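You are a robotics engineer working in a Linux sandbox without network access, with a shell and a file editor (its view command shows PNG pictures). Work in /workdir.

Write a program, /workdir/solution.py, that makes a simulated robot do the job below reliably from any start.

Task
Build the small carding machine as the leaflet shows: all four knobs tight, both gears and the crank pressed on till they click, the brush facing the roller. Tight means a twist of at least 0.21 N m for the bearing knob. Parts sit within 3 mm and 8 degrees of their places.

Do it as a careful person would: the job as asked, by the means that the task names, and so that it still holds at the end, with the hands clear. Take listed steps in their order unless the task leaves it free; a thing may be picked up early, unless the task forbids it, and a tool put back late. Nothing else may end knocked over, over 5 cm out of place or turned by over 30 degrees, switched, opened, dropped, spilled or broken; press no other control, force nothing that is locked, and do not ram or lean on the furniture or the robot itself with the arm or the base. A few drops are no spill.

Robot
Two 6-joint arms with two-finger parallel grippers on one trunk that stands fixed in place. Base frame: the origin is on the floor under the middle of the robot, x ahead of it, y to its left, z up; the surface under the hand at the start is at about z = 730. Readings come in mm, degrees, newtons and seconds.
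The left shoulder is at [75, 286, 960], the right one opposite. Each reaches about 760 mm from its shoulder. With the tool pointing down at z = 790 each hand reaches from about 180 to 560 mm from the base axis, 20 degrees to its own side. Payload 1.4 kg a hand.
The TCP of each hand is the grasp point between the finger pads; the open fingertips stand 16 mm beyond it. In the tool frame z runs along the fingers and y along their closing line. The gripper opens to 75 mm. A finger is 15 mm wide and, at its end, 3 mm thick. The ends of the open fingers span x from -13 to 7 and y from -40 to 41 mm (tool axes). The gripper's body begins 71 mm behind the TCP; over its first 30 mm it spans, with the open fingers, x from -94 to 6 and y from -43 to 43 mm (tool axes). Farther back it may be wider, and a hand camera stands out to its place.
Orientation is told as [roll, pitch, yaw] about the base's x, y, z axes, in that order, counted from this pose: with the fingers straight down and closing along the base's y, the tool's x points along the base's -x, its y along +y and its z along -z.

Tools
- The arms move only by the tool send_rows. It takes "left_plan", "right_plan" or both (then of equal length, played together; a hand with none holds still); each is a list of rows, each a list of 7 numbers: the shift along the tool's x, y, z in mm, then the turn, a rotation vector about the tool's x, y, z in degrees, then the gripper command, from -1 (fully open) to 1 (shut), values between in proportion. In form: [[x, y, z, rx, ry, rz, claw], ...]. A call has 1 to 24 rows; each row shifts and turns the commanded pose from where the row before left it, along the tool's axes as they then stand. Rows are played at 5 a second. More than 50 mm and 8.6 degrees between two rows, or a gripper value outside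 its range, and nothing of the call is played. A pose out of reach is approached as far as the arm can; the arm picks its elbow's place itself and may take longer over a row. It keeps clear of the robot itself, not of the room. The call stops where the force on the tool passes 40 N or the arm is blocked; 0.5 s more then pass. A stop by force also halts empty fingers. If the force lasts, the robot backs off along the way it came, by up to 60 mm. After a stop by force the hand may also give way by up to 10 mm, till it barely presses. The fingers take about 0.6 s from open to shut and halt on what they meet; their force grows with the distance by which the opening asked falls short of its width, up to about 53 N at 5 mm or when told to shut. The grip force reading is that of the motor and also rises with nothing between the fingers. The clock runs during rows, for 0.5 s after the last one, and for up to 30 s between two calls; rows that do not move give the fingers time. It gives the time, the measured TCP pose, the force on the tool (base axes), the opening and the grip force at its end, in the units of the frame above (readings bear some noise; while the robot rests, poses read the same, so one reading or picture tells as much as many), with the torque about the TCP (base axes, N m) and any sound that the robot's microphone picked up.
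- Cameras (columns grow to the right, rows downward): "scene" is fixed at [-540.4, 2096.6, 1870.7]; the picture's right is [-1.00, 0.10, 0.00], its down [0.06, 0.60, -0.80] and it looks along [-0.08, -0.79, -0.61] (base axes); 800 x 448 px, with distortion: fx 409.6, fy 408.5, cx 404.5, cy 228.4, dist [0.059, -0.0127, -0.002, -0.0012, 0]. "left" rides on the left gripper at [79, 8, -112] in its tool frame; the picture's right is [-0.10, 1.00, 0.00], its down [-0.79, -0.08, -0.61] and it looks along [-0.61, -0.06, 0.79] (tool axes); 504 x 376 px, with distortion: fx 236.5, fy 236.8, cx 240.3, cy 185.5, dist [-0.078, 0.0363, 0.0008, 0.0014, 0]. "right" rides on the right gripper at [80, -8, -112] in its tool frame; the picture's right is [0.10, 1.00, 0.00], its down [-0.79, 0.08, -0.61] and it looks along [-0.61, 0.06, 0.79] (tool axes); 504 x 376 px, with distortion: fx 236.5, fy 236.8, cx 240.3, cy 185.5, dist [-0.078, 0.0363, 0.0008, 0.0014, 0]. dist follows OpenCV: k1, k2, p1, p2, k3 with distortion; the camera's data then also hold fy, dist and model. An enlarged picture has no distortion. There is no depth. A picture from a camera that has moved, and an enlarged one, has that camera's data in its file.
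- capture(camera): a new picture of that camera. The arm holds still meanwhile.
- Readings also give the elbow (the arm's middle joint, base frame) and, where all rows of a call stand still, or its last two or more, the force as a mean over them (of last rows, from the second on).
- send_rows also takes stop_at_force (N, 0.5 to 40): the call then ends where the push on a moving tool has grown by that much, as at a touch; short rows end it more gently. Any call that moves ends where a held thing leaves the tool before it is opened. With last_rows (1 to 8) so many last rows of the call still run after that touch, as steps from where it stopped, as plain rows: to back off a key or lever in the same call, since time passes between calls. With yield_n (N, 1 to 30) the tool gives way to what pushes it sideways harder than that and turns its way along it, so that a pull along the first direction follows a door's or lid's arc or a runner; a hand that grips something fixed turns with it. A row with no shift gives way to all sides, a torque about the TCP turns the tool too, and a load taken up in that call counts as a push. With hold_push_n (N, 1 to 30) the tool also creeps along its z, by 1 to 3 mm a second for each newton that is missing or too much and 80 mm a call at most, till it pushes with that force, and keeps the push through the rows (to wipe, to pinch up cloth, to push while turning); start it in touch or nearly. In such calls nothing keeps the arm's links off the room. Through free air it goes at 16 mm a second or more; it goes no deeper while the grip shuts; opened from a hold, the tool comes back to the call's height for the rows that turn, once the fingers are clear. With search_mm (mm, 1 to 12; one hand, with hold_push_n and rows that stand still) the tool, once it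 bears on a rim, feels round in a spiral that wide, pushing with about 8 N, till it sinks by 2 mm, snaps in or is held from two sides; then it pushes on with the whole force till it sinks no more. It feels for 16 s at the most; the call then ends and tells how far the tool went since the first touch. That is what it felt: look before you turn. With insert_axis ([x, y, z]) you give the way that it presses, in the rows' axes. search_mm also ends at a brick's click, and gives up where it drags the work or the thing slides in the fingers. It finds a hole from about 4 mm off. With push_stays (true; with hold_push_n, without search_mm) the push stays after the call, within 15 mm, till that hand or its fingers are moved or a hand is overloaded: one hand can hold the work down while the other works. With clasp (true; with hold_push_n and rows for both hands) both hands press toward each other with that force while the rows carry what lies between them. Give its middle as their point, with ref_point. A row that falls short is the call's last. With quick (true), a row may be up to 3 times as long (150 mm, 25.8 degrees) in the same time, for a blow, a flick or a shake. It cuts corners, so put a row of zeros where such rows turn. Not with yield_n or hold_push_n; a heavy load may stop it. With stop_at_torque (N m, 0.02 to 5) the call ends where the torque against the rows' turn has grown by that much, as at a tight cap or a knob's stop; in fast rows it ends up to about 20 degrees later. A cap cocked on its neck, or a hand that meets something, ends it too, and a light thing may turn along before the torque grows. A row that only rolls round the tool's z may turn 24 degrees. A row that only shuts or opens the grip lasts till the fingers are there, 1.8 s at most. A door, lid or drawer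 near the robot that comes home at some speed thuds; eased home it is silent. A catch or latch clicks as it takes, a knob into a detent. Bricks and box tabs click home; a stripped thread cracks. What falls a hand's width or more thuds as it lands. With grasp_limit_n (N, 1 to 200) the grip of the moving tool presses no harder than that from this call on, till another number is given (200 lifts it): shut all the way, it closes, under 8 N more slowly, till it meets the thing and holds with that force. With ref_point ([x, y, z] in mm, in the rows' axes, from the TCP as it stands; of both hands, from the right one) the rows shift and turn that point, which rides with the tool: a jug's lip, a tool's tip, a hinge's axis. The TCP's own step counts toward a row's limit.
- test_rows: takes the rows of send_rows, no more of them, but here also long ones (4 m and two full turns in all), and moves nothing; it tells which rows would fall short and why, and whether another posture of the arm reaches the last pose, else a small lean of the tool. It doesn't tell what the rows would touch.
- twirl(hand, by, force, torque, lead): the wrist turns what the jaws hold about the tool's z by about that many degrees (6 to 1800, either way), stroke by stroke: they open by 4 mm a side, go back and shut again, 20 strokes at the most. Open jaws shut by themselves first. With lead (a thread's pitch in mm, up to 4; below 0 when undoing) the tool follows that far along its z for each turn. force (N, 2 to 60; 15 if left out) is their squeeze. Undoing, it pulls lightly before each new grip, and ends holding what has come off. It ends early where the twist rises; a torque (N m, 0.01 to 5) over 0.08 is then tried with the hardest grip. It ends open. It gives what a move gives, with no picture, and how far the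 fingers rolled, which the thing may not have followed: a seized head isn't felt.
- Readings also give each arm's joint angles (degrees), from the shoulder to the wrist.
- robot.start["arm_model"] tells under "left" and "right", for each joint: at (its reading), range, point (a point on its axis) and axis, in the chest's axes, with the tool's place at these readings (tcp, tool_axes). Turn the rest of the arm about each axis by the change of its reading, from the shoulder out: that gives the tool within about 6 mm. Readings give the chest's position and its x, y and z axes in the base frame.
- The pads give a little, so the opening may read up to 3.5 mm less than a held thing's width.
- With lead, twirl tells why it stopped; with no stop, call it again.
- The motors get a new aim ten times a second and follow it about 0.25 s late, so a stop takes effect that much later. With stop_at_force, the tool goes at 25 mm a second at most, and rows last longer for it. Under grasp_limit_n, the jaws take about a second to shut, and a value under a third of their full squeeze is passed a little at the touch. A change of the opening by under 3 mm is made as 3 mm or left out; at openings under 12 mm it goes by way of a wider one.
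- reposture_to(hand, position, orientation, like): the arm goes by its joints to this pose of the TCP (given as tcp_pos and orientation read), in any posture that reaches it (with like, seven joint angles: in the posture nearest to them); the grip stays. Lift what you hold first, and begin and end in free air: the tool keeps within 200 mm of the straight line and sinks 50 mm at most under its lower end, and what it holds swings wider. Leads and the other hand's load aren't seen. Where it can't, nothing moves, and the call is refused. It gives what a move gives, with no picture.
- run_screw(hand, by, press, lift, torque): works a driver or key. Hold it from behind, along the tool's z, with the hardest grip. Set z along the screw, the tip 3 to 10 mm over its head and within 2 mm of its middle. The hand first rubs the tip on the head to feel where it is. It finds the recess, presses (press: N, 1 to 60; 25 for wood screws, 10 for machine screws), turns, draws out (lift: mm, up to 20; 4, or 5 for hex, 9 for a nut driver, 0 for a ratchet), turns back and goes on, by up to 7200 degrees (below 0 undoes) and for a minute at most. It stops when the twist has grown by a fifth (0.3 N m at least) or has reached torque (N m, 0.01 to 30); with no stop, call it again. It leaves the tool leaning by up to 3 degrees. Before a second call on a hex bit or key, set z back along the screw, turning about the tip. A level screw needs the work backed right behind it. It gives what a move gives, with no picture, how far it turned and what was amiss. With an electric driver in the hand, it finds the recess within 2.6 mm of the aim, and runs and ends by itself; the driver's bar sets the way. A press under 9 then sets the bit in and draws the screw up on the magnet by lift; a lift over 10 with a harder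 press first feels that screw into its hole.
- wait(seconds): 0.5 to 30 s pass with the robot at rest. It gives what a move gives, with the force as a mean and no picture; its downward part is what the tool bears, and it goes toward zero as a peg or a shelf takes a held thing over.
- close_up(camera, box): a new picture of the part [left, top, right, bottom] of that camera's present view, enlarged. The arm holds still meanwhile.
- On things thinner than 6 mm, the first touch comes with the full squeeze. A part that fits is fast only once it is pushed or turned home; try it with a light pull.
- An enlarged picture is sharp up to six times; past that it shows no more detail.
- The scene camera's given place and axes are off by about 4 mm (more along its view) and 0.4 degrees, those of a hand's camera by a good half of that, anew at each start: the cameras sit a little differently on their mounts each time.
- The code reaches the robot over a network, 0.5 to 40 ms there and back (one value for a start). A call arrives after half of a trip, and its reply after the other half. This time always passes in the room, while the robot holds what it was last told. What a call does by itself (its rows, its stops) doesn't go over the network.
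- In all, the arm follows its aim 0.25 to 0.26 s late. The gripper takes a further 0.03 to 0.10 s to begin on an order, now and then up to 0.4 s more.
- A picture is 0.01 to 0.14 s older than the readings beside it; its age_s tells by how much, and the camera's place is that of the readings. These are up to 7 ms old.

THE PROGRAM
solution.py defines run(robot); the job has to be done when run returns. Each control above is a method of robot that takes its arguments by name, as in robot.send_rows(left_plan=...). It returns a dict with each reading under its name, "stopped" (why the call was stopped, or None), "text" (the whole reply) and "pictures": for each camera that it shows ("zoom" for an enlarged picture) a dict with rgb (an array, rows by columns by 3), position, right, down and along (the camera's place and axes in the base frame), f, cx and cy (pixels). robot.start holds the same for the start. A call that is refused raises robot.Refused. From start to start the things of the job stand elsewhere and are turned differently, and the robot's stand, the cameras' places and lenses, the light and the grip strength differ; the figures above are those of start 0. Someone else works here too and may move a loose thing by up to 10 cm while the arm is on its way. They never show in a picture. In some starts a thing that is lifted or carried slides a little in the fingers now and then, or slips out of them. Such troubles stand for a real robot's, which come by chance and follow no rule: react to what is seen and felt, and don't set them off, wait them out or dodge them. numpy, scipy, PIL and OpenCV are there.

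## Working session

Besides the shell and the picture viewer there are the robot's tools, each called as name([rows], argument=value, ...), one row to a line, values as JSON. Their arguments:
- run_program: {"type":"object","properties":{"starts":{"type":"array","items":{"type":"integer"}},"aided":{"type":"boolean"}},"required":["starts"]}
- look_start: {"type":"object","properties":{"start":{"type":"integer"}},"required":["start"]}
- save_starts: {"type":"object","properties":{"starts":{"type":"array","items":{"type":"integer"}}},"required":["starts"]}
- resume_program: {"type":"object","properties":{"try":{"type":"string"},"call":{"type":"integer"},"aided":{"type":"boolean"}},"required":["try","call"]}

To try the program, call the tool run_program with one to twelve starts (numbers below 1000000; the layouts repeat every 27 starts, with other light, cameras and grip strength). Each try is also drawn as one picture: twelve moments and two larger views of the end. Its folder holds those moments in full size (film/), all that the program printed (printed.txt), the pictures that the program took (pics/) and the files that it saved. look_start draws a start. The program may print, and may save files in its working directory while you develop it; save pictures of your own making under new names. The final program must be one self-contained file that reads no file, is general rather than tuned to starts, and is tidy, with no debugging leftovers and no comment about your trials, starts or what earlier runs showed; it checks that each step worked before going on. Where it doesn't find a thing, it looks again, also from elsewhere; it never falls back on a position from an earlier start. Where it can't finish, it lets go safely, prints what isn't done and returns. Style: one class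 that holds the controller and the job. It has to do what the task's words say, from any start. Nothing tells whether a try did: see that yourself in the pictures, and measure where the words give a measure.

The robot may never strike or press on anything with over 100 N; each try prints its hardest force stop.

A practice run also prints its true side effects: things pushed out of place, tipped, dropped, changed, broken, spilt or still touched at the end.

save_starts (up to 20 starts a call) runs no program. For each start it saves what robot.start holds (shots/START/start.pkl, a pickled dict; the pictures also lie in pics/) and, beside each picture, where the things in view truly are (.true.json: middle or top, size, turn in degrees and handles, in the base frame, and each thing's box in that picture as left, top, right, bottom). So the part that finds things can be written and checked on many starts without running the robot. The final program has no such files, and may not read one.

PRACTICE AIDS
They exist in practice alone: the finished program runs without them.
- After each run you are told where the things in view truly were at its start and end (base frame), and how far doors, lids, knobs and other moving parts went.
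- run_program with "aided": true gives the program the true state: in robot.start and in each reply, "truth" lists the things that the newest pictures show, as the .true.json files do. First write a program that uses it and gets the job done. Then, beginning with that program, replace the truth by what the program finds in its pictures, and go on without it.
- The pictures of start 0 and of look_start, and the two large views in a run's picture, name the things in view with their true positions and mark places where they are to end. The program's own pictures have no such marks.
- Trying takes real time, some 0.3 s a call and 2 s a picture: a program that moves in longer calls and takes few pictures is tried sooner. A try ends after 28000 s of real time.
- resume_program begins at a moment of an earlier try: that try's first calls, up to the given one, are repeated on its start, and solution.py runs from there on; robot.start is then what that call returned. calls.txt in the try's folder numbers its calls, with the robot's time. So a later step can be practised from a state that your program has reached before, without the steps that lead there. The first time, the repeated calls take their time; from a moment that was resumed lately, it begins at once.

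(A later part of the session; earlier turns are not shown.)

```bash
cd /workdir; cat dev/src/e_vision.py
```

```text
    # ------------------------------------------------------------ seeing

    def prepare_view(self, hand, picture):
        """A picture with its colours balanced, and a mask of what the hands cover."""
        rgb = (picture['rgb'] * self.arms[hand].gain).astype(np.float32)
        view = SimpleNamespace(hand=hand, rgb=rgb, f=picture['f'], blurred={}, on_bench=None,
                               centre=np.array([picture['cx'], picture['cy']]), size=np.array(rgb.shape[1::-1]))
        view.covered = np.zeros(rgb.shape[:2], np.uint8)
        to_camera = inverse(self.camera(hand))
        for owner in SIDE:
            pieces = [carry(to_camera @ self.where(owner), p) for p in hand_outline(self.opening(owner))]
            if owner != hand:
                centres, radii = self.arm_shape(owner, self.joints(owner))
                ring = spin(2, np.arange(0, 360, 45)) @ X
                pieces += [c + 1.1 * r * ring for c, r in zip(carry(to_camera, centres), radii) if c[2] > r > 10]
            for piece in pieces:
                if piece[:, 2].max() > 10:
                    corners = self.project(view, np.maximum(piece, [-np.inf, -np.inf, 10]))
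                    cv2.fillConvexPoly(view.covered, cv2.convexHull(corners.astype(np.int32)), 1)
        view.covered = cv2.dilate(view.covered, np.ones((5, 5), np.uint8))
        return view

    def balance(self, hand, picture):
        """Set a camera's colour gains by the green of the board."""
        tone = tones(picture['rgb'])
        green = (tone[..., 1] < 0) & (tone[..., 2] - tone[..., 1] > 0.12) & (np.abs(tone[..., 0] - 4.55) < 0.55)
        if green.mean() > 0.02:
            self.arms[hand].gain = BOARD_COLOUR / np.median(picture['rgb'][green], axis=0)

    def keep(self, view):
        """Tie a view to the bench, so that it stays of use when the arm has moved on."""
        view.on_bench = inverse(self.where(self.bench)) @ self.camera(view.hand)
        return view

    def eye(self, view):
        return self.camera(view.hand) if view.on_bench is None else self.where(self.bench) @ view.on_bench

    @staticmethod
    def project(view, points):
        return view.f * points[..., :2] / np.maximum(points[..., 2:], 1) + view.centre

    @staticmethod
    def in_view(view, pixels):
        inside = ((pixels > 2) & (pixels < view.size - 3)).all(-1)
        column, row = np.moveaxis(np.where(inside[..., None], pixels, 0).astype(int), -1, 0)
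        return inside & (view.covered[row, column] == 0)

    def first_hits(self, origin, rays, own=None, own_shapes=None, without=()):
        """How far along each ray the known things are met, and the stuff met there."""
        depth, stuff = cast(TRUNK, origin, rays).min(1), np.full(len(rays), STUFF['any'])
        ways = unit(rays)
        for thing in self.things:
            if thing.lost or any(thing is t for t in without):
                continue
            T, model = self.where(thing), thing.model
            middle = carry(T, [model.centre])[0] - origin
            near = np.flatnonzero(middle @ middle - (ways @ middle) ** 2 < model.extent @ model.extent)
            if len(near):
                enter = cast(model, (origin - T[:3, 3]) @ T[:3, :3], rays[near] @ T[:3, :3])
                if thing is own:
                    enter[np.arange(len(near)), own_shapes[near]] = np.inf
                first = enter.min(1)
                nearer = first < depth[near]
                depth[near[nearer]] = first[nearer]
                stuff[near[nearer]] = model.stuff[enter.argmin(1)[nearer]]
        return depth, stuff

    def outline(self, view, thing, spacing):
        """Points along the edges of a thing that the view should show, about spacing pixels apart."""
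        camera, T, edges = self.eye(view), self.where(thing), thing.model.edges
        relative = inverse(camera) @ T
        point = carry(relative, edges['point'])
        pixel = self.project(view, point)
        stride = np.maximum(spacing * point[:, 2] / view.f / edges['step'], 1)
        chosen = (point[:, 2] > 25) & ((edges['place'] + stride / 2) % stride < 1)
        chosen &= (np.abs(pixel - view.size / 2) < view.size).all(1)
        if not chosen.any():
            return None
        point, e = point[chosen], {name: column[chosen] for name, column in edges.items()}
        tangent, first, second = (e[name] @ relative[:3, :3].T for name in ('tangent', 'first', 'second'))
        sight = unit(point)
        outward = unit(np.cross(tangent, sight))
        outward *= np.where((outward * (first + second)).sum(1) < 0, -1, 1)[:, None]
        facing = -np.stack([(first * sight).sum(1), (second * sight).sum(1)])
        limb, flat = length(first) == 0, e['radius'] == 0
        crease = (facing.min(0) > 0.08) & ~flat
        graze = np.where(limb, np.minimum(e['radius'] / length(point), 1), 0)[:, None]
        core, point = point, point + e['radius'][:, None] * np.where(crease[:, None], unit(first + second), outward - graze * sight)
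        pixel = self.project(view, point)
        shown = (limb | flat | (facing.max(0) > 0.03)) & self.in_view(view, pixel)
        shown &= length(np.cross(tangent, sight)) > 0.15
        if not shown.any():
            return None
        core, point, tangent, outward, pixel, crease = (v[shown] for v in (core, point, tangent, outward, pixel, crease))
        e = {name: column[shown] for name, column in e.items()}
        scale = view.f / point[:, 2]
        beside = point + outward * (2 / scale + 0.2)[:, None]
        depth, behind = self.first_hits(camera[:3, 3], beside @ camera[:3, :3].T, thing, e['shape'])
        shown = (1 - depth) * length(point) < np.where(e['radius'] == 0, 0.6, 1.5) + 4 / scale
        way = unit(self.project(view, point + 0.1 * tangent) - pixel)
        normal = way[:, ::-1] * [1, -1]
        normal *= np.sign(((self.project(view, beside) - pixel) * normal).sum(1))[:, None]
        gradient = np.c_[normal, -(normal * point[:, :2]).sum(1) / point[:, 2]] * scale[:, None] @ camera[:3, :3].T
        inner = thing.model.stuff[e['shape']]
        outer = np.where(crease, inner, behind)
        contrast = length((STUFF_TONES[inner] - STUFF_TONES[outer]).mean(1) * [1, 1.5, 1.5])
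        found = dict(pixel=pixel, normal=normal, scale=scale, inner=inner, outer=outer, edge=e['edge'],
                     sharp=e['sharp'], worth=np.minimum(e['sharp'] + 0.3, 1) * np.clip(0.25 + contrast, 0, 1),
                     lever=np.c_[gradient, np.cross(carry(camera, core), gradient)])
        return SimpleNamespace(**{name: v[shown] for name, v in found.items()}) if shown.sum() > 2 else None

    @staticmethod
    def edge_profiles(view, line, step):
        """How much the picture looks like each expected edge, at 41 places across it."""
        if step not in view.blurred:
            view.blurred[step] = cv2.GaussianBlur(view.rgb, (0, 0), max(0.6 * step, 0.5))
        across = np.arange(-24, 25)[:, None] * step * line.normal[:, None]
        colours = 0
        for aside in (-1.5, 0, 1.5):
            at = (line.pixel + aside * max(step, 1) * line.normal[:, ::-1] * [1, -1])[:, None] + across
            at = at.astype(np.float32)
            colours = colours + cv2.remap(view.blurred[step], at[..., 0], at[..., 1], cv2.INTER_LINEAR,
                                          borderMode=cv2.BORDER_REPLICATE) / 3
        fine = step < 1
        slope = length(gaussian_filter1d(np.sqrt(colours + 8), 1.7 if fine else 1, axis=1, order=1))[:, 4:-4]
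        slope *= 2 if fine else 1
        reach = 4 if fine else 2
        tone = tones(colours)
        inner = np.exp(-mismatch(tone[:, 4 - reach:45 - reach], line.inner[:, None]).min(-1) / 16)
        outer = np.exp(-mismatch(tone[:, 4 + reach:45 + reach], line.outer[:, None]).min(-1) / 16)
        likeness = slope ** 2 / (slope ** 2 + 0.3 ** 2) * (0.1 + 0.9 * inner) * (0.3 + 0.7 * outer)
        peak = np.zeros(slope.shape, bool)
        peak[:, 1:-1] = (slope[:, 1:-1] > slope[:, :-2]) & (slope[:, 1:-1] >= slope[:, 2:])
        peak &= slope > 0.4 * maximum_filter1d(slope, 9, axis=1)
        before, after = np.roll(slope, 1, 1), np.roll(slope, -1, 1)
        between = 0.5 * (before - after) / np.minimum(before - 2 * slope + after, -1e-6)
        return likeness * peak, (np.arange(-20, 21) + np.clip(between, -0.5, 0.5)) * step

    def gather(self, views, things, spacing):
        """The outlines of things in views, each with the pixels it moves by per entry of the state."""
        lines = []
        for view in views:
            seeing = self.camera_sensitivity(view.hand) if view.on_bench is None else self.sensitivity(self.bench)
            for thing in things:
                line = self.outline(view, thing, spacing)
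                if line:
                    line.view, line.thing = view, thing
                    line.J = line.lever @ (self.sensitivity(thing) - seeing)
                    lines.append(line)
        return lines

    def rough_fit(self, lines, step, start):
        """The change of state, among those the filter finds plausible, that lays most edges on the picture's."""
        J, worth = (np.concatenate([getattr(line, name) for line in lines]) for name in ('J', 'worth'))
        likeness = np.concatenate([self.edge_profiles(line.view, line, step)[0] for line in lines])
        used = np.flatnonzero(J.any(0))
        values, vectors = np.linalg.eigh(self.cov[np.ix_(used, used)])
        root = vectors * np.sqrt(np.maximum(values, 0))
        moves = J[:, used] @ root
        power, ways = np.linalg.eigh(moves.T @ moves / len(J))
        power, ways = np.sqrt(np.maximum(power[-10:], 1e-9)) / step, ways[:, -10:]
        moves = moves @ ways / step
        origin = ways.T @ np.linalg.lstsq(root, start[used], rcond=1e-6)[0]
        best, rows = np.zeros((1, len(power))), 41 * np.arange(len(J))
        for spread, blur in ((9, 3), (4, 2.5), (2.5, 2), (1.5, 1.5), (1, 1.2), (0.6, 1), (0.3, 1)):
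            score = gaussian_filter1d(likeness, blur, axis=1, mode='constant') * 2.5 * blur
            score = np.minimum(score, 1)
            score = (score - score.mean(1, keepdims=True)) * worth[:, None]
            score[:, [0, -1]] = 0
            jitter = self.random.normal(size=(400, len(power))) * np.minimum(spread / power, 0.35 * np.sqrt(spread))
            tries = np.r_[best, best[self.random.integers(len(best), size=400)] + jitter]
            places = np.clip(np.rint(tries @ moves.T).astype(int) + 20, 0, 40)
            merit = score.ravel()[rows + places].sum(1) - 0.004 * worth.sum() * ((tries + origin) ** 2).sum(1)
            best = tries[np.argsort(-merit)[:25]]
        change = np.zeros(len(self.cov))
        change[used] = root @ ways @ best[0]
        return change

    def fine_fit(self, lines, start, widths):
        """Least squares on the nearest edges. Gives the change of state and the information gained."""
        J, sharp, scale = (np.concatenate([getattr(line, name) for line in lines]) for name in ('J', 'sharp', 'scale'))
        likeness, place = map(np.concatenate, zip(*[self.edge_profiles(line.view, line, 0.5) for line in lines]))
        edge = np.concatenate([1000 * k + line.edge for k, line in enumerate(lines)])
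        owner = edge // 1000
        change, rows, used = np.zeros(len(self.cov)), np.arange(len(J)), np.flatnonzero(J.any(0))
        flaw = (0.3 ** 2 + (0.15 * scale) ** 2) / sharp ** 2
        trust = np.ones(len(lines))
        for width in widths:
            tolerance = np.sqrt(width ** 2 + flaw)[:, None]
            fit = likeness * np.exp(-0.5 * ((place - (J @ change)[:, None]) / tolerance) ** 2)
            nearest = fit.argmax(1)
            hit = fit[rows, nearest]
            for k, line in enumerate(lines):
                found = np.minimum(hit[owner == k] / 0.5, 1)
                line.mass, line.hits = line.worth.sum(), line.worth @ found
                line.evidence = (line.worth / (1 + np.bincount(line.edge)[line.edge] / 8)) @ (found - 0.4)
                trust[k] = np.clip((line.hits / line.mass - 0.25) / 0.2, 0.02, 1)
            hit = np.minimum(hit / 0.5, 1) ** 2 * trust[owner]
            weight = hit / (0.5 ** 2 + (1 + np.bincount(edge, hit)[edge] / 3) * flaw)
            weighted = J[:, used].T * weight
            information = weighted @ J[:, used]
            pull = weighted @ place[rows, nearest] + information @ start[used]
            gain = self.cov[:, used] @ np.linalg.inv(np.eye(len(used)) + information @ self.cov[np.ix_(used, used)])
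            change = gain @ pull - start
        return change, gain @ information @ self.cov[used]

    def match(self, views, things):
        """Fit things to views together. Gives the share of their edges that was found, and how many were due."""
        lines = self.gather(views, things, 12)
        if not lines:
            return 0.0, 0.0
        J = np.concatenate([line.J for line in lines])
        spread = np.percentile(np.sqrt(((J @ self.cov) * J).sum(1)), 80)
        total = np.zeros(len(self.cov))
        steps = [s for s in (8, 4, 2, 1) if spread > 3.5 * s] + [0.5] * int(spread > 1.5)
        for step in steps:
            change = self.rough_fit(lines, step, total)
            self.correct(change)
            total += change
            lines = self.gather(views, things, 9) or lines
        for widths in ((2.5, 2, 1.5), (1.5, 1, 1)):
            lines = self.gather(views, things, 5) or lines
            change, learned = self.fine_fit(lines, total, widths)
            self.correct(change)
            total += change
        self.cov = self.cov - (learned + learned.T) / 2
        for thing in things:
            own = [line for line in lines if line.thing is thing]
            thing.mass = sum(line.mass for line in own)
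            thing.support = sum(line.hits for line in own) / max(thing.mass, 1e-9)
            thing.evidence = sum(line.evidence for line in own)
        mass = sum(line.mass for line in lines)
        return sum(line.hits for line in lines) / mass, mass

    def doubt(self, thing):
        """How far (mm) a thing's outline may be off on its parent."""
        variance = np.diag(self.cov)[thing.slot]
        return np.sqrt(variance[:3].sum() + variance[3:].sum() * np.radians(length(thing.model.extent)) ** 2 / 3)

    def with_riders(self, thing):
        """A thing, and the parts that are mounted on it."""
        return [thing] + [place.part for place in self.seats if place.part and place.part.parent is thing]

    def attempt(self, views, things, least):
        """Match things to views, and keep the outcome only if its support is at least so high."""
        before = self.snapshot()
        support, mass = self.match(views, things)
        if support < least or mass < 5:
            self.restore(before)
        return support, mass

    def absorb(self, views):
        """Update all beliefs by new views: first on what is well known, then thing by thing."""
        present = [t for t in self.things if not t.lost]
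        for thing in present:
            thing.support = thing.mass = 0.0
        vague = [self.with_riders(t) for t in present
                 if isinstance(t.parent, str) or t.parent is not None and self.doubt(t) > 3]
        firm = [t for t in present if not any(t is other for group in vague for other in group)]
        before = self.snapshot()
        support, mass = self.attempt(views, firm, 0.45)
        if support < FOUND and mass > 60:
            usual = self.snapshot()
            self.restore(before)
            for hand in {view.hand for view in views}:
                self.mistrust(hand)
            if self.match(views, firm)[0] < max(support + 0.05, 0.45):
                self.restore(usual)
        for group in vague:
            self.attempt(views, group, 0.45)
```

```bash
cd /workdir; cat dev/src/f_finding.py
```

```text
    # ------------------------------------------------------------ finding

    def surprise(self, view, without=()):
        """On a coarse raster: the depth of what is known, and how much better each stuff explains the colour."""
        tone = tones(cv2.resize(view.rgb, tuple(view.size // 4), interpolation=cv2.INTER_AREA))
        rows, columns = np.indices(tone.shape[:2])
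        pixels = np.stack([columns, rows], -1).reshape(-1, 2) * 4 + 1.5
        camera = self.eye(view)
        rays = np.c_[(pixels - view.centre) / view.f, np.ones(len(pixels))] @ camera[:3, :3].T
        depth, expected = (v.reshape(rows.shape) for v in self.first_hits(camera[:3, 3], rays, without=without))
        likely = np.exp(-mismatch(tone[..., None, :], slice(None)) / 2) / STUFF_SPREAD.prod(2)
        likely = likely.transpose(2, 3, 0, 1)
        likely = likely + 0.1 * likely[:, ::-1] + 0.5 * likely[STUFF['any']].max(0) + 0.2
        known = [likely[k].max(0) * cv2.dilate(np.uint8(expected == k), np.ones((3, 3))) for k in np.unique(expected)]
        ratio = np.clip(np.log(likely / np.max(known, 0)), -3, 3) * self.in_view(view, pixels).reshape(rows.shape)
        ratio = np.where((expected == STUFF['any']) & np.isfinite(depth), np.minimum(ratio, 0), ratio)
        return SimpleNamespace(view=view, camera=camera, rays=rays, depth=depth, ratio=ratio)

    def colour_score(self, model, poses, maps):
        """How well a model's skin at each pose explains colours that nothing known explains; 1 is a full view."""
        skin, score = model.skin, np.zeros(len(poses))
        shaded = (poses[:, 2, :3] @ skin.normal.T < 0.6).astype(int)
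        for m in maps:
            relative = inverse(m.camera) @ poses
            middle = carry(relative, [model.centre])[:, 0]
            reach = m.view.size / 2 + (m.view.f * length(model.extent) / np.maximum(middle[:, 2:], 1))
            near = np.flatnonzero((np.abs(self.project(m.view, middle) - m.view.size / 2) < reach).all(1))
            point = carry(relative[near], skin.point)
            cell = np.floor(self.project(m.view, point) / 4).astype(int)
            inside = ((cell >= 0) & (cell < m.view.size // 4)).all(-1) & (point[..., 2] > 20)
            column, row = np.moveaxis(cell * inside[..., None], -1, 0)
            facing = -(skin.normal @ np.swapaxes(relative[near, :3, :3], 1, 2) * unit(point)).sum(-1)
            shown = inside & (facing > 0) & (point[..., 2] < m.depth[row, column] + 8)
            score[near] += (m.ratio[skin.stuff, shaded[near], row, column] * facing * shown) @ skin.area
        return score / (0.75 * skin.area.sum())

    def heights(self):
        """A function that sets poses down on the bare bench or, where piled, on whatever is known to lie there."""
        bench = self.where(self.bench)
        x, y = grid(np.arange(-260, 400, 5.0), np.arange(-640, 700, 5.0))
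        top = carry(bench, [1e5 * Z])[0]
        depth = self.first_hits(top, carry(bench, np.c_[x, y, 0 * x]) - top)[0]
        bare = np.where((np.abs(x) < 165) & (np.abs(y) < 440), 0.0, -9)
        levels = np.stack([bare, np.clip((1 - depth) * 1e5, -9, 140)]).reshape(2, 132, -1)
        levels[1] = cv2.erode(levels[1], np.ones((2, 2)))

        def set_down(model, poses, piled):
            points = carry(inverse(bench) @ poses, model.hull[::len(model.hull) // 120 + 1])
            i, j = np.moveaxis(np.clip(np.rint((points[..., :2] + [260, 640]) / 5), 0, [131, 267]).astype(int), -1, 0)
            return shifted(poses, (levels[piled[:, None], i, j] - points[..., 2]).max(1)[:, None] * Z)
        return set_down

    def evolve(self, poses, tags, score, jitter, settle, apart):
        """Improve poses by random changes that shrink, keeping several distinct ones alive. Best first."""
        for scale in (1, 1, 0.8, 0.6, 0.45, 0.3, 0.2, 0.12, 0):
            poses = settle(poses, tags)
            merit, kept = score(poses), []
            order = np.argsort(-merit)
            while len(order) and len(kept) < 12 + 40 * scale:
                kept.append(order[0])
                order = order[length(difference(poses[order[:1]], poses[order]) / apart) > 1.1 - 0.6 * scale]
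            parents = np.r_[kept, self.random.choice(kept, int(500 * (scale > 0)))].astype(int)
            change = self.random.normal(size=(len(parents), 6)) * jitter * scale * (np.arange(len(parents)) >= len(kept))[:, None]
            poses, tags = nudged(poses[parents], change), tags[parents]
        return poses, merit[kept]

    def candidates(self, model, views, near=None):
        """Poses at which a thing that has come to rest might lie, by its colours, with their scores."""
        maps, set_down = [self.surprise(view) for view in views], self.heights()
        level = self.where(self.bench)[2, 3] + np.sort(model.extent)[0]
        common = np.bincount(model.skin.stuff, model.skin.area, len(STUFFS)) > 0.25 * model.skin.area.sum()
        seeds, weights = [], []
        for m in maps:
            ahead = np.minimum((level - m.camera[2, 3]) / np.minimum(m.rays[:, 2], -1e-3), m.depth.ravel())
            seeds.append(m.camera[:3, 3] + ahead[:, None] * m.rays)
            weights.append(np.maximum(cv2.blur(m.ratio[common].max((0, 1)), (2, 2)).ravel(), 0) ** 2 * (ahead / m.view.f) ** 2)
        seeds, weights = np.concatenate(seeds), np.concatenate(weights)
        spot = carry(inverse(self.where(self.bench)), seeds)
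        weights = weights * (np.abs(spot[:, 0] - 40) < 260) * (np.abs(spot[:, 1]) < 620)
        weights *= 1 if near is None else np.exp(-(length(seeds - near) / 150) ** 2)
        if not weights.any():
            return [], []
        count, hull = 4000, ConvexHull(model.hull)
        corners = model.hull[hull.simplices]
        area = length(np.cross(corners[:, 1] - corners[:, 0], corners[:, 2] - corners[:, 0]))
        down = hull.equations[self.random.choice(len(area), count, p=area / area.sum()), :3]
        R = spin(2, self.random.uniform(0, 360, count)) @ turning(
            unit(np.cross(down, -Z) + 1e-6 * X) * np.degrees(np.arccos(np.clip(-down[:, 2:], -1, 1))))
        R[::3] = Rotation.random(len(R[::3]), self.random).as_matrix()
        anchors = model.centre + 0.4 * model.extent * self.random.uniform(-1, 1, (count, 3))
        places = seeds[self.random.choice(len(seeds), count, p=weights / weights.sum())]
        poses, centred = pose(places + (R @ (model.centre - anchors)[..., None])[..., 0], R), pose(-model.centre)
        size = length(model.extent)
        tilt, yaw = np.minimum(12, 300 / size), np.minimum(25, 700 / size)
        found, merit = self.evolve(
            poses, (self.random.uniform(size=count) < 0.25).astype(int),
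            lambda T: self.colour_score(model, T @ centred, maps) - 0.004 * (T[:, 2, 3] - level),
            np.array([3 + size / 12] * 3 + [tilt, tilt, yaw]),
            lambda T, piled: set_down(model, T @ centred, piled) @ inverse(centred), np.array([8 + size / 6] * 3 + [70] * 3))
        return found @ centred, merit

    def try_pose(self, thing, T, views, doubt):
        """Fit a thing to views from a guess. Gives the evidence for it, its support and the state reached."""
        before = self.snapshot()
        self.believe(thing, thing.parent, inverse(self.where(thing.parent)) @ T, doubt)
        thing.support = thing.evidence = 0.0
        self.match(views, self.with_riders(thing))
        trial = SimpleNamespace(evidence=thing.evidence + self.notch_evidence(thing, self.where(thing), views),
                                support=thing.support, pose=self.where(thing), state=self.snapshot())
        self.restore(before)
        return trial

    def notch_evidence(self, thing, T, views):
        """How far the places where a bar at pose T has its notches look unlike the wood on either side of them."""
        notches, total = thing.model.notches, 0.0
        for view in views if notches else ():
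            camera = self.eye(view)
            points = carry(T, notches.point + np.array([0, -13, 13])[:, None, None] * Y)
            rays, seen = points - camera[:3, 3], carry(inverse(camera), points)
            pixels = self.project(view, seen)
            free = self.first_hits(camera[:3, 3], rays.reshape(-1, 3), without=[thing])[0].reshape(3, -1) > 1
            shown = (free & self.in_view(view, pixels)).all(0)
            facing = -(notches.normal @ T[:3, :3].T * unit(rays[0])).sum(1)
            tone = tones(cv2.remap(view.rgb, np.float32(pixels), None, cv2.INTER_LINEAR))
            contrast = length((tone[1:] - tone[0]) * [1, 1.5, 1.5]).min(0)
            weight = np.clip(facing * view.f / np.maximum(seen[0, :, 2], 1) - 0.25, 0, 1) * shown
            total += weight @ (np.minimum(contrast / 0.15, 1) - 0.35)
        return total

    def best_guise(self, thing, trial, views):
        """The best of a fit and of the fits of the thing's other guises at the same place; upright wins a tie."""
        centre = pose(thing.model.centre)
        others = [self.try_pose(thing, trial.pose @ centre @ pose(R=R) @ inverse(centre), views, [1.5, 1.5, 1, 3, 3, 1])
                  for R in thing.model.guises[1:]]
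        return max([trial] + others, key=lambda t: t.evidence + 0.5 * t.pose[2, 2])

    def find(self, thing, views, near=None):
        """Search kept views for a loose thing: by its colours, where it was last, and where a hand left it."""
        model, tried, trials = thing.model, [], []
        guesses = [] if thing.lost else [(self.where(thing), 0.3)]
        if thing.left_at:
            guesses.append((self.where(thing.left_at[0]) @ thing.left_at[1], 0.3))
        thing.lost, thing.parent = True, self.bench
        poses, scores = self.candidates(model, views, near)
        for T, score in zip(poses, scores):
            if score > max(0.15, 0.4 * scores[0]) and len(tried) < 5 and all(
                    distance(model, carry(inverse(other) @ T, model.hull)).max() > 7 for other in tried):
                tried.append(T)
                guesses.append((T, score))
        for T, score in guesses:
            trial = self.try_pose(thing, T, views, [4, 4, 1.5, 7, 7, min(10, 400 / length(model.extent))])
            trials += [(trial.evidence + 3 * score, trial)] if trial.support > FOUND else []
        best = self.best_guise(thing, max(trials, key=lambda item: item[0])[1], views) if trials else None
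        thing.lost = best is None or best.support < FOUND or best.evidence < 1.5
        if not thing.lost:
            self.restore(best.state)
            self.loosen(thing, [1, 1, 0.5, 1, 1, 0.5])
            thing.support = best.support
        return not thing.lost

    def find_bench(self, views):
        """Find the board by its colours, then let its edges and those of the things on it set the arms right."""
        maps = [self.surprise(view) for view in views]
        marks = [(MODELS['bench'], np.eye(4), 4)] + [(t.model, t.local, 1) for t in (self.frame, self.named('large gear')[0])]
        x, y, yaw = grid(np.arange(300, 720, 40), np.arange(-320, 400, 40), np.arange(-24, 25, 8))
        poses, _ = self.evolve(pose(np.c_[x, y, 0 * x + BOARD_HEIGHT], spin(2, yaw)), 0 * x,
                               lambda T: sum(share * self.colour_score(m, T @ local, maps) for m, local, share in marks),
                               np.array([20, 20, 0, 0, 0, 3]), lambda T, _: T, np.array([40] * 3 + [8] * 3))
        start = self.snapshot()
        for T in poses:
            self.bench.local = T
            for thing in self.things:
                thing.lost = False
            if all(self.match([view], self.things)[0] > 0.45 for view in views):
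                return True
            self.restore(start)
        for thing in self.things:
            thing.lost = True
        return False

    def find_frame(self):
        """Look at the frame with both cameras and fit it anew, since it may have been moved. Gives the views."""
        frame, views = self.frame, []
        points = carry(self.where(frame), frame.model.centre + (frame.model.extent + [40, 0, 0]) * CUBE * [1, 1, 0.5])
        last, slide = self.where(frame), np.array([1, 1, 0, 0, 0, 0.35])
        for hand in 2 * self.hands_for(points):
            if len(views) < 2:
                self.believe(frame, self.bench, frame.local, 4 * slide)
                with contextlib.suppress(Trouble):
                    views.append(self.look_at(hand, points, (300, 380, 460), self.with_riders(frame), [v.sight for v in views]))
        if not views:
            raise Trouble('there is no place to see the frame from')
        maps = [self.surprise(view, without=self.with_riders(frame)) for view in views]
        poses, _ = self.evolve(nudged(last, 40 * slide * self.random.normal(size=(600, 6))), np.zeros(600),
                               lambda T: self.colour_score(frame.model, T, maps), 10 * slide, lambda T, _: T,
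                               np.array([15] * 3 + [6] * 3))
        trials = [self.try_pose(frame, T, views, 4 * slide + 0.03) for T in [last, self.where(frame), *poses[:4]]]
        self.restore(max(trials, key=lambda trial: trial.evidence).state)
        self.loosen(frame, BUDGE)
        frame.checked = True
        return views

    def hands_for(self, points):
        """The free hands, the one nearest to the points first."""
        return sorted((hand for hand in SIDE if not self.arms[hand].load),
                      key=lambda hand: length(points.mean(0) - SHOULDER * [1, SIDE[hand], 1]))

    def survey(self):
        """Look over the whole bench, each round from other sides, till nothing is missing."""
        x, y = grid([-115, -40, 40, 115], [-135, -45, 45, 135])
        tiles = [(a, side * b) for side in (1, -1) for a, b in ((-90, 130), (130, 130), (130, 390), (-90, 390))]
        views, sights = [], {tile: [] for tile in tiles}
        for _ in range(3):
            for tile in tiles:
                points = carry(self.where(self.bench), np.c_[x + tile[0], y + tile[1], 0 * x + 10])
                for hand in self.hands_for(points):
                    with contextlib.suppress(Trouble):
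                        views.append(self.look_at(hand, points, (330, 400, 480), unlike=sights[tile]))
                        sights[tile].append(views[-1].sight)
                        break
            for thing in self.things:
                if thing.lost:
                    thing.checked = False
                    self.find(thing, views)
            if not any(thing.lost for thing in self.things):
                return

    def inspect(self, thing):
        """Look closely, from two sides, at where a part is thought to lie; then further round that place."""
        cloud = carry(self.where(thing), thing.model.cloud)
        middle, size = cloud.mean(0), length(thing.model.extent)
        ground = np.r_[middle[:2], self.where(self.bench)[2, 3] + 15] + 130 * CUBE * [1, 1, 0]
        views = []
        for points, ranges in ((np.r_[cloud, middle + 30 * CUBE], size + np.array([150, 200, 270])), (ground, (330, 400))):
            for _ in range(2):
                hand = self.hands_for(points)[0]
                views.append(self.look_at(hand, points, ranges, [thing], [view.sight for view in views]))
            if self.find(thing, views, middle):
                thing.checked = points is not ground
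                return
        self.survey()
        if thing.lost:
            raise Trouble(f'the {thing.kind} is not to be seen')

    def make_sure(self, thing):
        """Inspect a part till it has been seen from close by."""
        for _ in range(3):
            if not thing.checked and not isinstance(thing.parent, str):
                self.inspect(thing)

    def named(self, kind):
        return [thing for thing in self.things if thing.kind == kind]
```

```bash
cd /workdir; cat dev/src/g_motion.py
```

```text
    # ------------------------------------------------------------ keeping clear

    def arm_shape(self, hand, q, opening=None):
        """Centres (..., n, 3) and radii of spheres that fill a hand and its arm."""
        local = hand_centres(self.opening(hand) if opening is None else opening)
        links, radii = arm_spheres(hand, q)
        centres = np.concatenate([carry(self.tool_at(hand, q), local), carry(self.base_error(hand), links)], -2)
        return centres, np.r_[HAND_SPHERES[:, 3], radii]

    def gaps(self, centres, radii, without=(), beyond=30.0):
        """The least distance from each set of spheres (m, n, 3) to the things on the bench."""
        points, radii = centres.reshape(-1, 3), np.broadcast_to(radii, centres.shape[:-1]).ravel()
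        gap = np.full(len(points), beyond)
        for thing in self.things:
            if thing.lost or any(thing is t for t in without):
                continue
            model = thing.model
            local = carry(inverse(self.where(thing)), points)
            near = (np.abs(local - model.centre) - model.extent).max(1) < radii + beyond
            for size in (radii <= 13, radii > 13):
                chosen = np.flatnonzero(near & size)
                if len(chosen):
                    found = distance(model, local[chosen], beyond + radii[chosen].max()) - radii[chosen]
                    gap[chosen] = np.minimum(gap[chosen], found)
        return gap.reshape(centres.shape[:-1]).min(-1)

    def arms_gap(self, centres, radii, other_centres, other_radii):
        """The least distance from each set of spheres (m, n, 3) to one other set."""
        gap = np.full(len(centres), np.inf)
        for centre, radius in zip(other_centres, other_radii):
            gap = np.minimum(gap, (length(centres - centre) - radii).min(-1) - radius)
        return gap

    def own_gap(self, hand, q, opening):
        """The room between a hand and the robot itself, both as it truly stands and as the robot reads it."""
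        both = np.array([q, self.as_read(hand, q)])
        links, radii = arm_spheres(hand, both)
        bulk = HAND_SPHERES[:, 3] > 9
        centres = np.concatenate([carry(forward(hand, both)[0], hand_centres(opening)[..., bulk, :]), links[..., :1, :]], -2)
        sizes = np.r_[HAND_SPHERES[bulk, 3], radii[0]]
        trunk = distance(TRUNK, centres.reshape(-1, 3)).reshape(centres.shape[:-1]) - sizes
        upper_arm = length(centres[0, :, -21:-1, None] - links[0, :, None, -3:]) - sizes[-21:-1, None] - radii[-3:]
        return np.minimum(trunk.min((0, 2)), upper_arm.min((1, 2)))

    def clearance(self, hand, q, opening=None, without=(), with_load=False, mind_other=False, beyond=30.0):
        """The room left round an arm at each of the joint angles q (m, 6)."""
        load, opening = self.arms[hand].load, self.opening(hand) if opening is None else opening
        centres, radii = self.arm_shape(hand, q, opening)
        gap = self.own_gap(hand, q, opening)
        if load and with_load:
            cloud = carry(self.tool_at(hand, q) @ load.local, load.model.cloud)
            gap = np.minimum(gap, distance(TRUNK, cloud.reshape(-1, 3)).reshape(len(q), -1).min(1))
            centres, radii = np.concatenate([centres, cloud], 1), np.pad(radii, (0, cloud.shape[1]))
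        skipped = [*without, load] + ([] if mind_other else [self.arms[OTHER[hand]].load])
        gap = np.minimum(gap, self.gaps(centres, radii, skipped, beyond))
        if mind_other:
            other = self.arm_shape(OTHER[hand], self.joints(OTHER[hand]))
            near = (length(other[0][:, None] - centres.reshape(-1, 3)[::7]).min(1) < 170) & (other[1] > 4)
            gap = np.minimum(gap, self.arms_gap(centres, radii, other[0][near], other[1][near]) - 10)
        return gap

    def lead_out(self, hand, q):
        """The nearest joint angles, a straight move up or back from q, that leave arm and load good room."""
        T, steps = self.tool_at(hand, q), np.arange(0, 130, 8.0)
        ways = unit(np.array([Z, -T[:3, 2], Z - T[:3, 2], -X, Z - X, Z + Y, Z - Y]))
        lines, room = self.joints_for(hand, shifted(T, steps[:, None] * ways[:, None]))
        gap = self.clearance(hand, lines.reshape(-1, 6), with_load=True, mind_other=True, beyond=25).reshape(room.shape)
        narrowest = np.minimum.accumulate(np.where((room > 2) | (steps == 0), gap, -np.inf), 1)
        merit = np.where(narrowest > min(gap[0, 0] - 0.7, 9), np.minimum(gap, 24) - 0.04 * steps, -np.inf)
        return lines.reshape(-1, 6)[merit.argmax()]

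    def route(self, hand, start, goal, margin):
        """Joint angles to pass on the way to goal, such that arm and load keep a margin; None if there are none."""
        ends = forward(hand, [start, goal])[0]
        end_gaps = self.clearance(hand, np.array([start, goal]), with_load=True, mind_other=True)
        stops = [start, goal, self.rest_joints(hand)]
        for T, rise, back in itertools.product(ends, (35, 80, 140, 210), (0, 0.6)):
            inward = unit((SHOULDER * [1, SIDE[hand], 1] - T[:3, 3]) * [1, 1, 0])
            q, room = backward(hand, shifted(T, rise * (Z + back * inward)))
            stops += [q] if room > 2 else []
        for T, back in itertools.product(ends, (40, 90)):
            q, room = backward(hand, T @ pose(-back * Z))
            stops += [q] if room > 2 else []
        for share in self.random.uniform(size=20):
            q = start + share * (goal - start) + self.random.normal(size=6) * 18 - [0, 20, 0, 0, 0, 0]
            stops += [q] if backward(hand, forward(hand, q)[0])[1] > 10 and q[2] > 25 else []
        stops = np.array(stops)
        roomy = self.clearance(hand, stops, with_load=True, mind_other=True) > margin
        vias = [k for k in range(2, len(stops)) if roomy[k]]
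        cost = length((stops[:, None] - stops) * [1.5, 1.5, 1.2, 0.8, 0.8, 0.5]) + 8
        ways = [(0, *via, 1) for count in (0, 1, 2) for via in itertools.permutations(vias, count)]
        ways += [(0, a, 2, b, 1) for a, b in itertools.permutations(vias[1:], 2) if roomy[2]]
        ways.sort(key=lambda way: cost[way[:-1], way[1:]].sum())
        free = {}

        def passable(a, b):
            if (a, b) not in free:
                q = np.linspace(stops[a], stops[b], int(cost[a, b] / 2.5) + 2)
                tools = forward(hand, q)[0]
                need = np.full(len(q), margin)
                for end, gap in zip(ends, end_gaps):
                    need = np.minimum(need, gap - 1 + 0.15 * length(tools[:, :3, 3] - end[:3, 3]))
                free[a, b] = (self.clearance(hand, q, with_load=True, mind_other=True, beyond=margin + 1) > need).all()
            return free[a, b]

        for way in ways:
            legs = list(zip(way, way[1:]))
            if len(free) < 150 and all(free.get(leg, True) for leg in legs) and all(passable(*leg) for leg in legs):
                return stops[list(way)]
        return None

    @staticmethod
    def rest_joints(hand):
        return backward(hand, pose([270, SIDE[hand] * 320, 1010], spin(1, -15) @ DOWN))[0]

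    # ------------------------------------------------------------ moving

    def as_read(self, hand, q):
        """The joint readings at which the arm truly stands at q."""
        return q - self.joint_error(hand, q - self.joint_error(hand, q))

    def play(self, hand, aims, opening=None, **options):
        """Set the fingers, then command a run of poses. Gives False where a twist or the arm's reach ended it."""
        arm = self.arms[hand]
        if opening is not None:
            arm.claw, aims = float(np.clip(1 - 2 * opening / FULL_OPENING, -1, 1)), [arm.aim, *aims]
        for first in range(0, len(aims), 24):
            chunk = np.asarray(aims[first:first + 24])
            before = np.concatenate([[arm.aim], chunk[:-1]])
            steps = inverse(before) @ chunk
            rows = np.c_[steps[:, :3, 3], Rotation.from_matrix(steps[:, :3, :3]).as_rotvec(degrees=True),
                         np.full(len(steps), arm.claw)]
            try:
                self.take_reading(self.robot.send_rows(**{hand + '_plan': rows.round(4).tolist()}, **options))
            except self.robot.Refused as refusal:
                raise Trouble(f'a move of the {hand} arm was refused: {refusal}') from refusal
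            arm.aim, stopped = chunk[-1], self.reading['stopped']
            if stopped:
                arm.aim = self.read_pose(hand)
                if 'torque grew' not in stopped:
                    raise Trouble(stopped.split(';')[0])
                return False
            short = re.search(r'out of reach.*?row (\d+).*?short by ([\d.]+) mm and ([\d.]+) deg', self.reading['text'])
            if short:
                row = int(short[1]) - 1
                back = difference(chunk[row], before[row])
                sizes = length(back.reshape(2, 3))
                share = sizes @ [float(short[2]), float(short[3])] / max(sizes @ sizes, 1e-9)
                arm.aim = nudged(chunk[row], min(share, 1) * back)
                return False
        return True

    def follow(self, hand, stops, pace):
        """Go through true joint angles in straight joint moves, easing in and out."""
        self.arms[hand].sag = np.zeros(6)
        stops = [backward(hand, self.arms[hand].aim)[0]] + [self.as_read(hand, q) for q in stops]
        q = np.concatenate([np.linspace(a, b, 40, endpoint=False) for a, b in zip(stops, stops[1:])] + [stops[-1:]])
        tools = forward(hand, q)[0]
        steps = difference(tools[:-1], tools[1:])
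        effort = np.maximum.reduce([length(steps[:, :3]) / 36, length(steps[:, 3:]) / 7.5,
                                    np.abs(np.diff(q, axis=0)).max(1) / 8]) / pace
        done = np.r_[0, np.cumsum(effort + 1e-9)]
        speeds = np.ones(int(done[-1]) + 3)
        speeds[[0, -2, -1]] = 0.5, 0.5, 0.2
        marks = np.cumsum(speeds) / speeds.sum() * done[-1]
        return self.play(hand, forward(hand, np.array([np.interp(marks, done, joint) for joint in q.T]).T)[0])

    def travel(self, hand, goal):
        """Like go_to, but the other arm makes room if it has to."""
        alone, together = (self.clearance(hand, goal[None], with_load=True, mind_other=minded)[0] for minded in (False, True))
        if together < min(alone, 25) and not self.arms[OTHER[hand]].load:
            self.rest(OTHER[hand])
        try:
            self.go_to(hand, goal)
        except Trouble:
            if self.reading['stopped'] or self.arms[OTHER[hand]].load:
                raise
            self.rest(OTHER[hand])
            self.go_to(hand, goal)

    def go_to(self, hand, goal):
        """Go to true joint angles by a clear way, with a straight run where start or end is tight."""
        start = self.joints(hand)
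        ends = self.lead_out(hand, start), self.lead_out(hand, goal)
        for margin, pace in ((22, 1), (11, 0.4)):
            stops = self.route(hand, *ends, margin)
            if stops is not None:
                break
        else:
            raise Trouble(f'there is no clear way for the {hand} arm')
        arrived = np.abs(stops[0] - start).max() < 0.3 or self.glide(hand, self.tool_at(hand, stops[0]), 14)
        arrived = arrived and self.follow(hand, stops[1:], pace)
        arrived = arrived and (np.abs(stops[-1] - goal).max() < 0.3 or self.glide(hand, self.tool_at(hand, goal), 10))
        if not arrived:
            raise Trouble(f'the {hand} arm was stopped on its way')

    def rest(self, hand):
        if np.abs(self.joints(hand) - self.rest_joints(hand)).max() > 4:
            self.go_to(hand, self.rest_joints(hand))
            if not self.arms[hand].load and length(difference(self.arms[hand].aim, self.read_pose(hand))) > 14:
                self.arms[hand].aim = self.read_pose(hand)

    def trace(self, hand, tools, efforts=0.0, **options):
        """Lead the tool through true poses that lie close together; efforts are added to the joints' aims."""
        q = self.as_read(hand, self.joints_for(hand, tools)[0]) + self.arms[hand].sag + efforts
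        return self.play(hand, forward(hand, q)[0], **options)

    def effort(self, hand, force, point, q=None):
        """By how much the soft joints must be aimed beyond where they stand to exert a force at a point."""
        _, points, axes = forward(hand, self.joints(hand) if q is None else q)
        return (np.cross(point - points, force) * axes).sum(1) / 1000 * (1 / STIFFNESS + USUAL_FLEX)

    def aimed(self, hand):
        """The true pose that the tool would have if nothing held it back."""
        q = backward(hand, self.arms[hand].aim)[0] - self.arms[hand].sag
        return self.tool_at(hand, q + self.joint_error(hand, q))

    def glide(self, hand, goal, step=8.0, **options):
        """Move the tool along a straight line."""
        start = self.aimed(hand)
        change = difference(start, goal)
        count = int(max(length(change[:3]), 2 * length(change[3:])) / step) + 1
        return self.trace(hand, nudged(start, np.outer(np.arange(1, count + 1) / count, change)), **options)

    def ease(self, hand, goal):
        """Take the aim straight through the joints to a pose near the tool, which lets any push fade."""
        start = backward(hand, self.arms[hand].aim)[0]
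        end = self.as_read(hand, self.joints_for(hand, goal)[0]) + self.arms[hand].sag
        count = int(np.abs(end - start).max() / 2) + 2
        self.play(hand, forward(hand, np.linspace(start, end, count + 1)[1:])[0])

    def settle(self, hand, goal, spots, tolerance, way=Z, lead=()):
        """Correct the aim till spots that ride on the tool stand within tolerance; along way counts less.

        With lead, the tool first creeps in from those distances along way, so that no joint has to turn back.
        """
        for short in [*lead] + [0] * (7 - len(lead) // 2):
            aim = shifted(goal, short * way)
            if length(difference(self.aimed(hand), aim)) > 0.2 and not self.glide(hand, aim):
                raise Trouble(f'the {hand} hand was stopped')
            here = self.where(hand)
            miss = carry(here, spots) - carry(aim, spots)
            excused = (0.75 if lead else 0.6) * np.outer(miss @ way, way)
            if not short and length(miss - excused).max() < tolerance:
                return
            wanted, reached = self.joints_for(hand, np.array([shifted(aim, excused.mean(0) * bool(lead)), here]))[0]
            self.arms[hand].sag = np.clip(self.arms[hand].sag + 0.75 * (wanted - reached), -4, 4)

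    def fingers(self, hand, opening):
        self.play(hand, [], opening)

    def snap(self, hand, points=None, least=90):
        """A view from a hand's camera, enlarged to just hold the given points."""
        lens = self.arms[hand].lens
        size = np.array(lens['rgb'].shape[1::-1])
        low, high = np.zeros(2), size
        if points is not None:
            seen = carry(inverse(self.camera(hand)), points)
            pixels = lens['f'] * seen[:, :2] / np.maximum(seen[:, 2:], 20) + [lens['cx'], lens['cy']]
            pixels = np.clip(pixels, 0, size)
            half = size / 2 * np.clip(((np.ptp(pixels, axis=0) + 24) / size).max(), least / size[0], 1)
            middle = np.clip((pixels.min(0) + pixels.max(0)) / 2, half, size - half)
            low, high = middle - half, middle + half
        picture = self.robot.close_up(camera=hand, box=[int(round(v)) for v in (*low, *high)])['pictures']['zoom']
        if self.bench.lost:
            self.balance(hand, picture)
        return self.prepare_view(hand, picture)

    def viewpoints(self, hand, points, ranges, through=(), unlike=(), faces=Z):
        """Joint angles from which the hand's camera sees the points, the best first.

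        The things in through hide nothing. Lines of sight like those in unlike are avoided, and so are
        those that graze a plane with the normal faces.
        """
        arm, target = self.arms[hand], points.mean(0)
        away, bearing, slant, roll = grid(ranges, np.arange(0, 360, 20), (12, 27, 42, 57, 72), (-60, -30, 0, 30, 60))
        R = spin(2, bearing) @ spin(1, -slant) @ DOWN @ spin(2, roll) @ spin(1, 17)
        sight = R @ spin(1, -17) @ Z
        q, room = self.joints_for(hand, pose(target - away[:, None] * sight - R @ arm.mount[:3, 3], R))
        cameras = self.tool_at(hand, q) @ arm.mount
        seen = carry(inverse(cameras), points)
        across, down = seen[..., 0] / seen[..., 2], seen[..., 1] / seen[..., 2]
        framed = (np.abs(across) < 1) & (down > -0.77) & (down < -0.12)
        cost = away / 250 + slant / 90 + length(q - self.joints(hand)) / 120
        cost += 5 * np.exp(-(sight @ faces / 0.35) ** 2)
        for earlier in unlike:
            cost += 2 * np.exp(-(length(sight - earlier) / 0.5) ** 2)
        chosen = np.flatnonzero((room > 20) & (cameras[:, 0, 3] > 150))
        chosen = chosen[np.argsort((cost - 4 * framed.mean(1))[chosen])[:150]]
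        if len(chosen):
            chosen = chosen[self.clearance(hand, q[chosen], with_load=True, mind_other=True) > 25][:50]
        centres, radii = self.arm_shape(OTHER[hand], self.joints(OTHER[hand]))
        for k in chosen:
            origin = cameras[k, :3, 3]
            rays = points - origin
            along = np.clip((centres - origin) @ rays.T / (rays ** 2).sum(1), 0, 1)
            free = (length(origin + along[..., None] * rays - centres[:, None]) > radii[:, None]).all(0)
            free &= self.first_hits(origin, rays, without=through)[0] > 1 - 3 / length(rays)
            cost[k] -= 5 * (framed[k] & free).mean()
        return q[chosen[np.argsort(cost[chosen])]]

    def look_at(self, hand, points, ranges, through=(), unlike=()):
        """Bring a hand's camera to a good place and take in a view of the points."""
        places = self.viewpoints(hand, points, ranges, through, unlike)
        if len(places) < 20 and not self.arms[OTHER[hand]].load:
            self.rest(OTHER[hand])
            places = self.viewpoints(hand, points, ranges, through, unlike)
        for q in places[:6]:
            try:
                self.travel(hand, q)
            except Trouble:
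                continue
            view = self.snap(hand, points)
            self.absorb([view])
            view.sight = unit(points.mean(0) - self.camera(hand)[:3, 3])
            return self.keep(view)
        raise Trouble(f'the {hand} camera has no place to look from')
```

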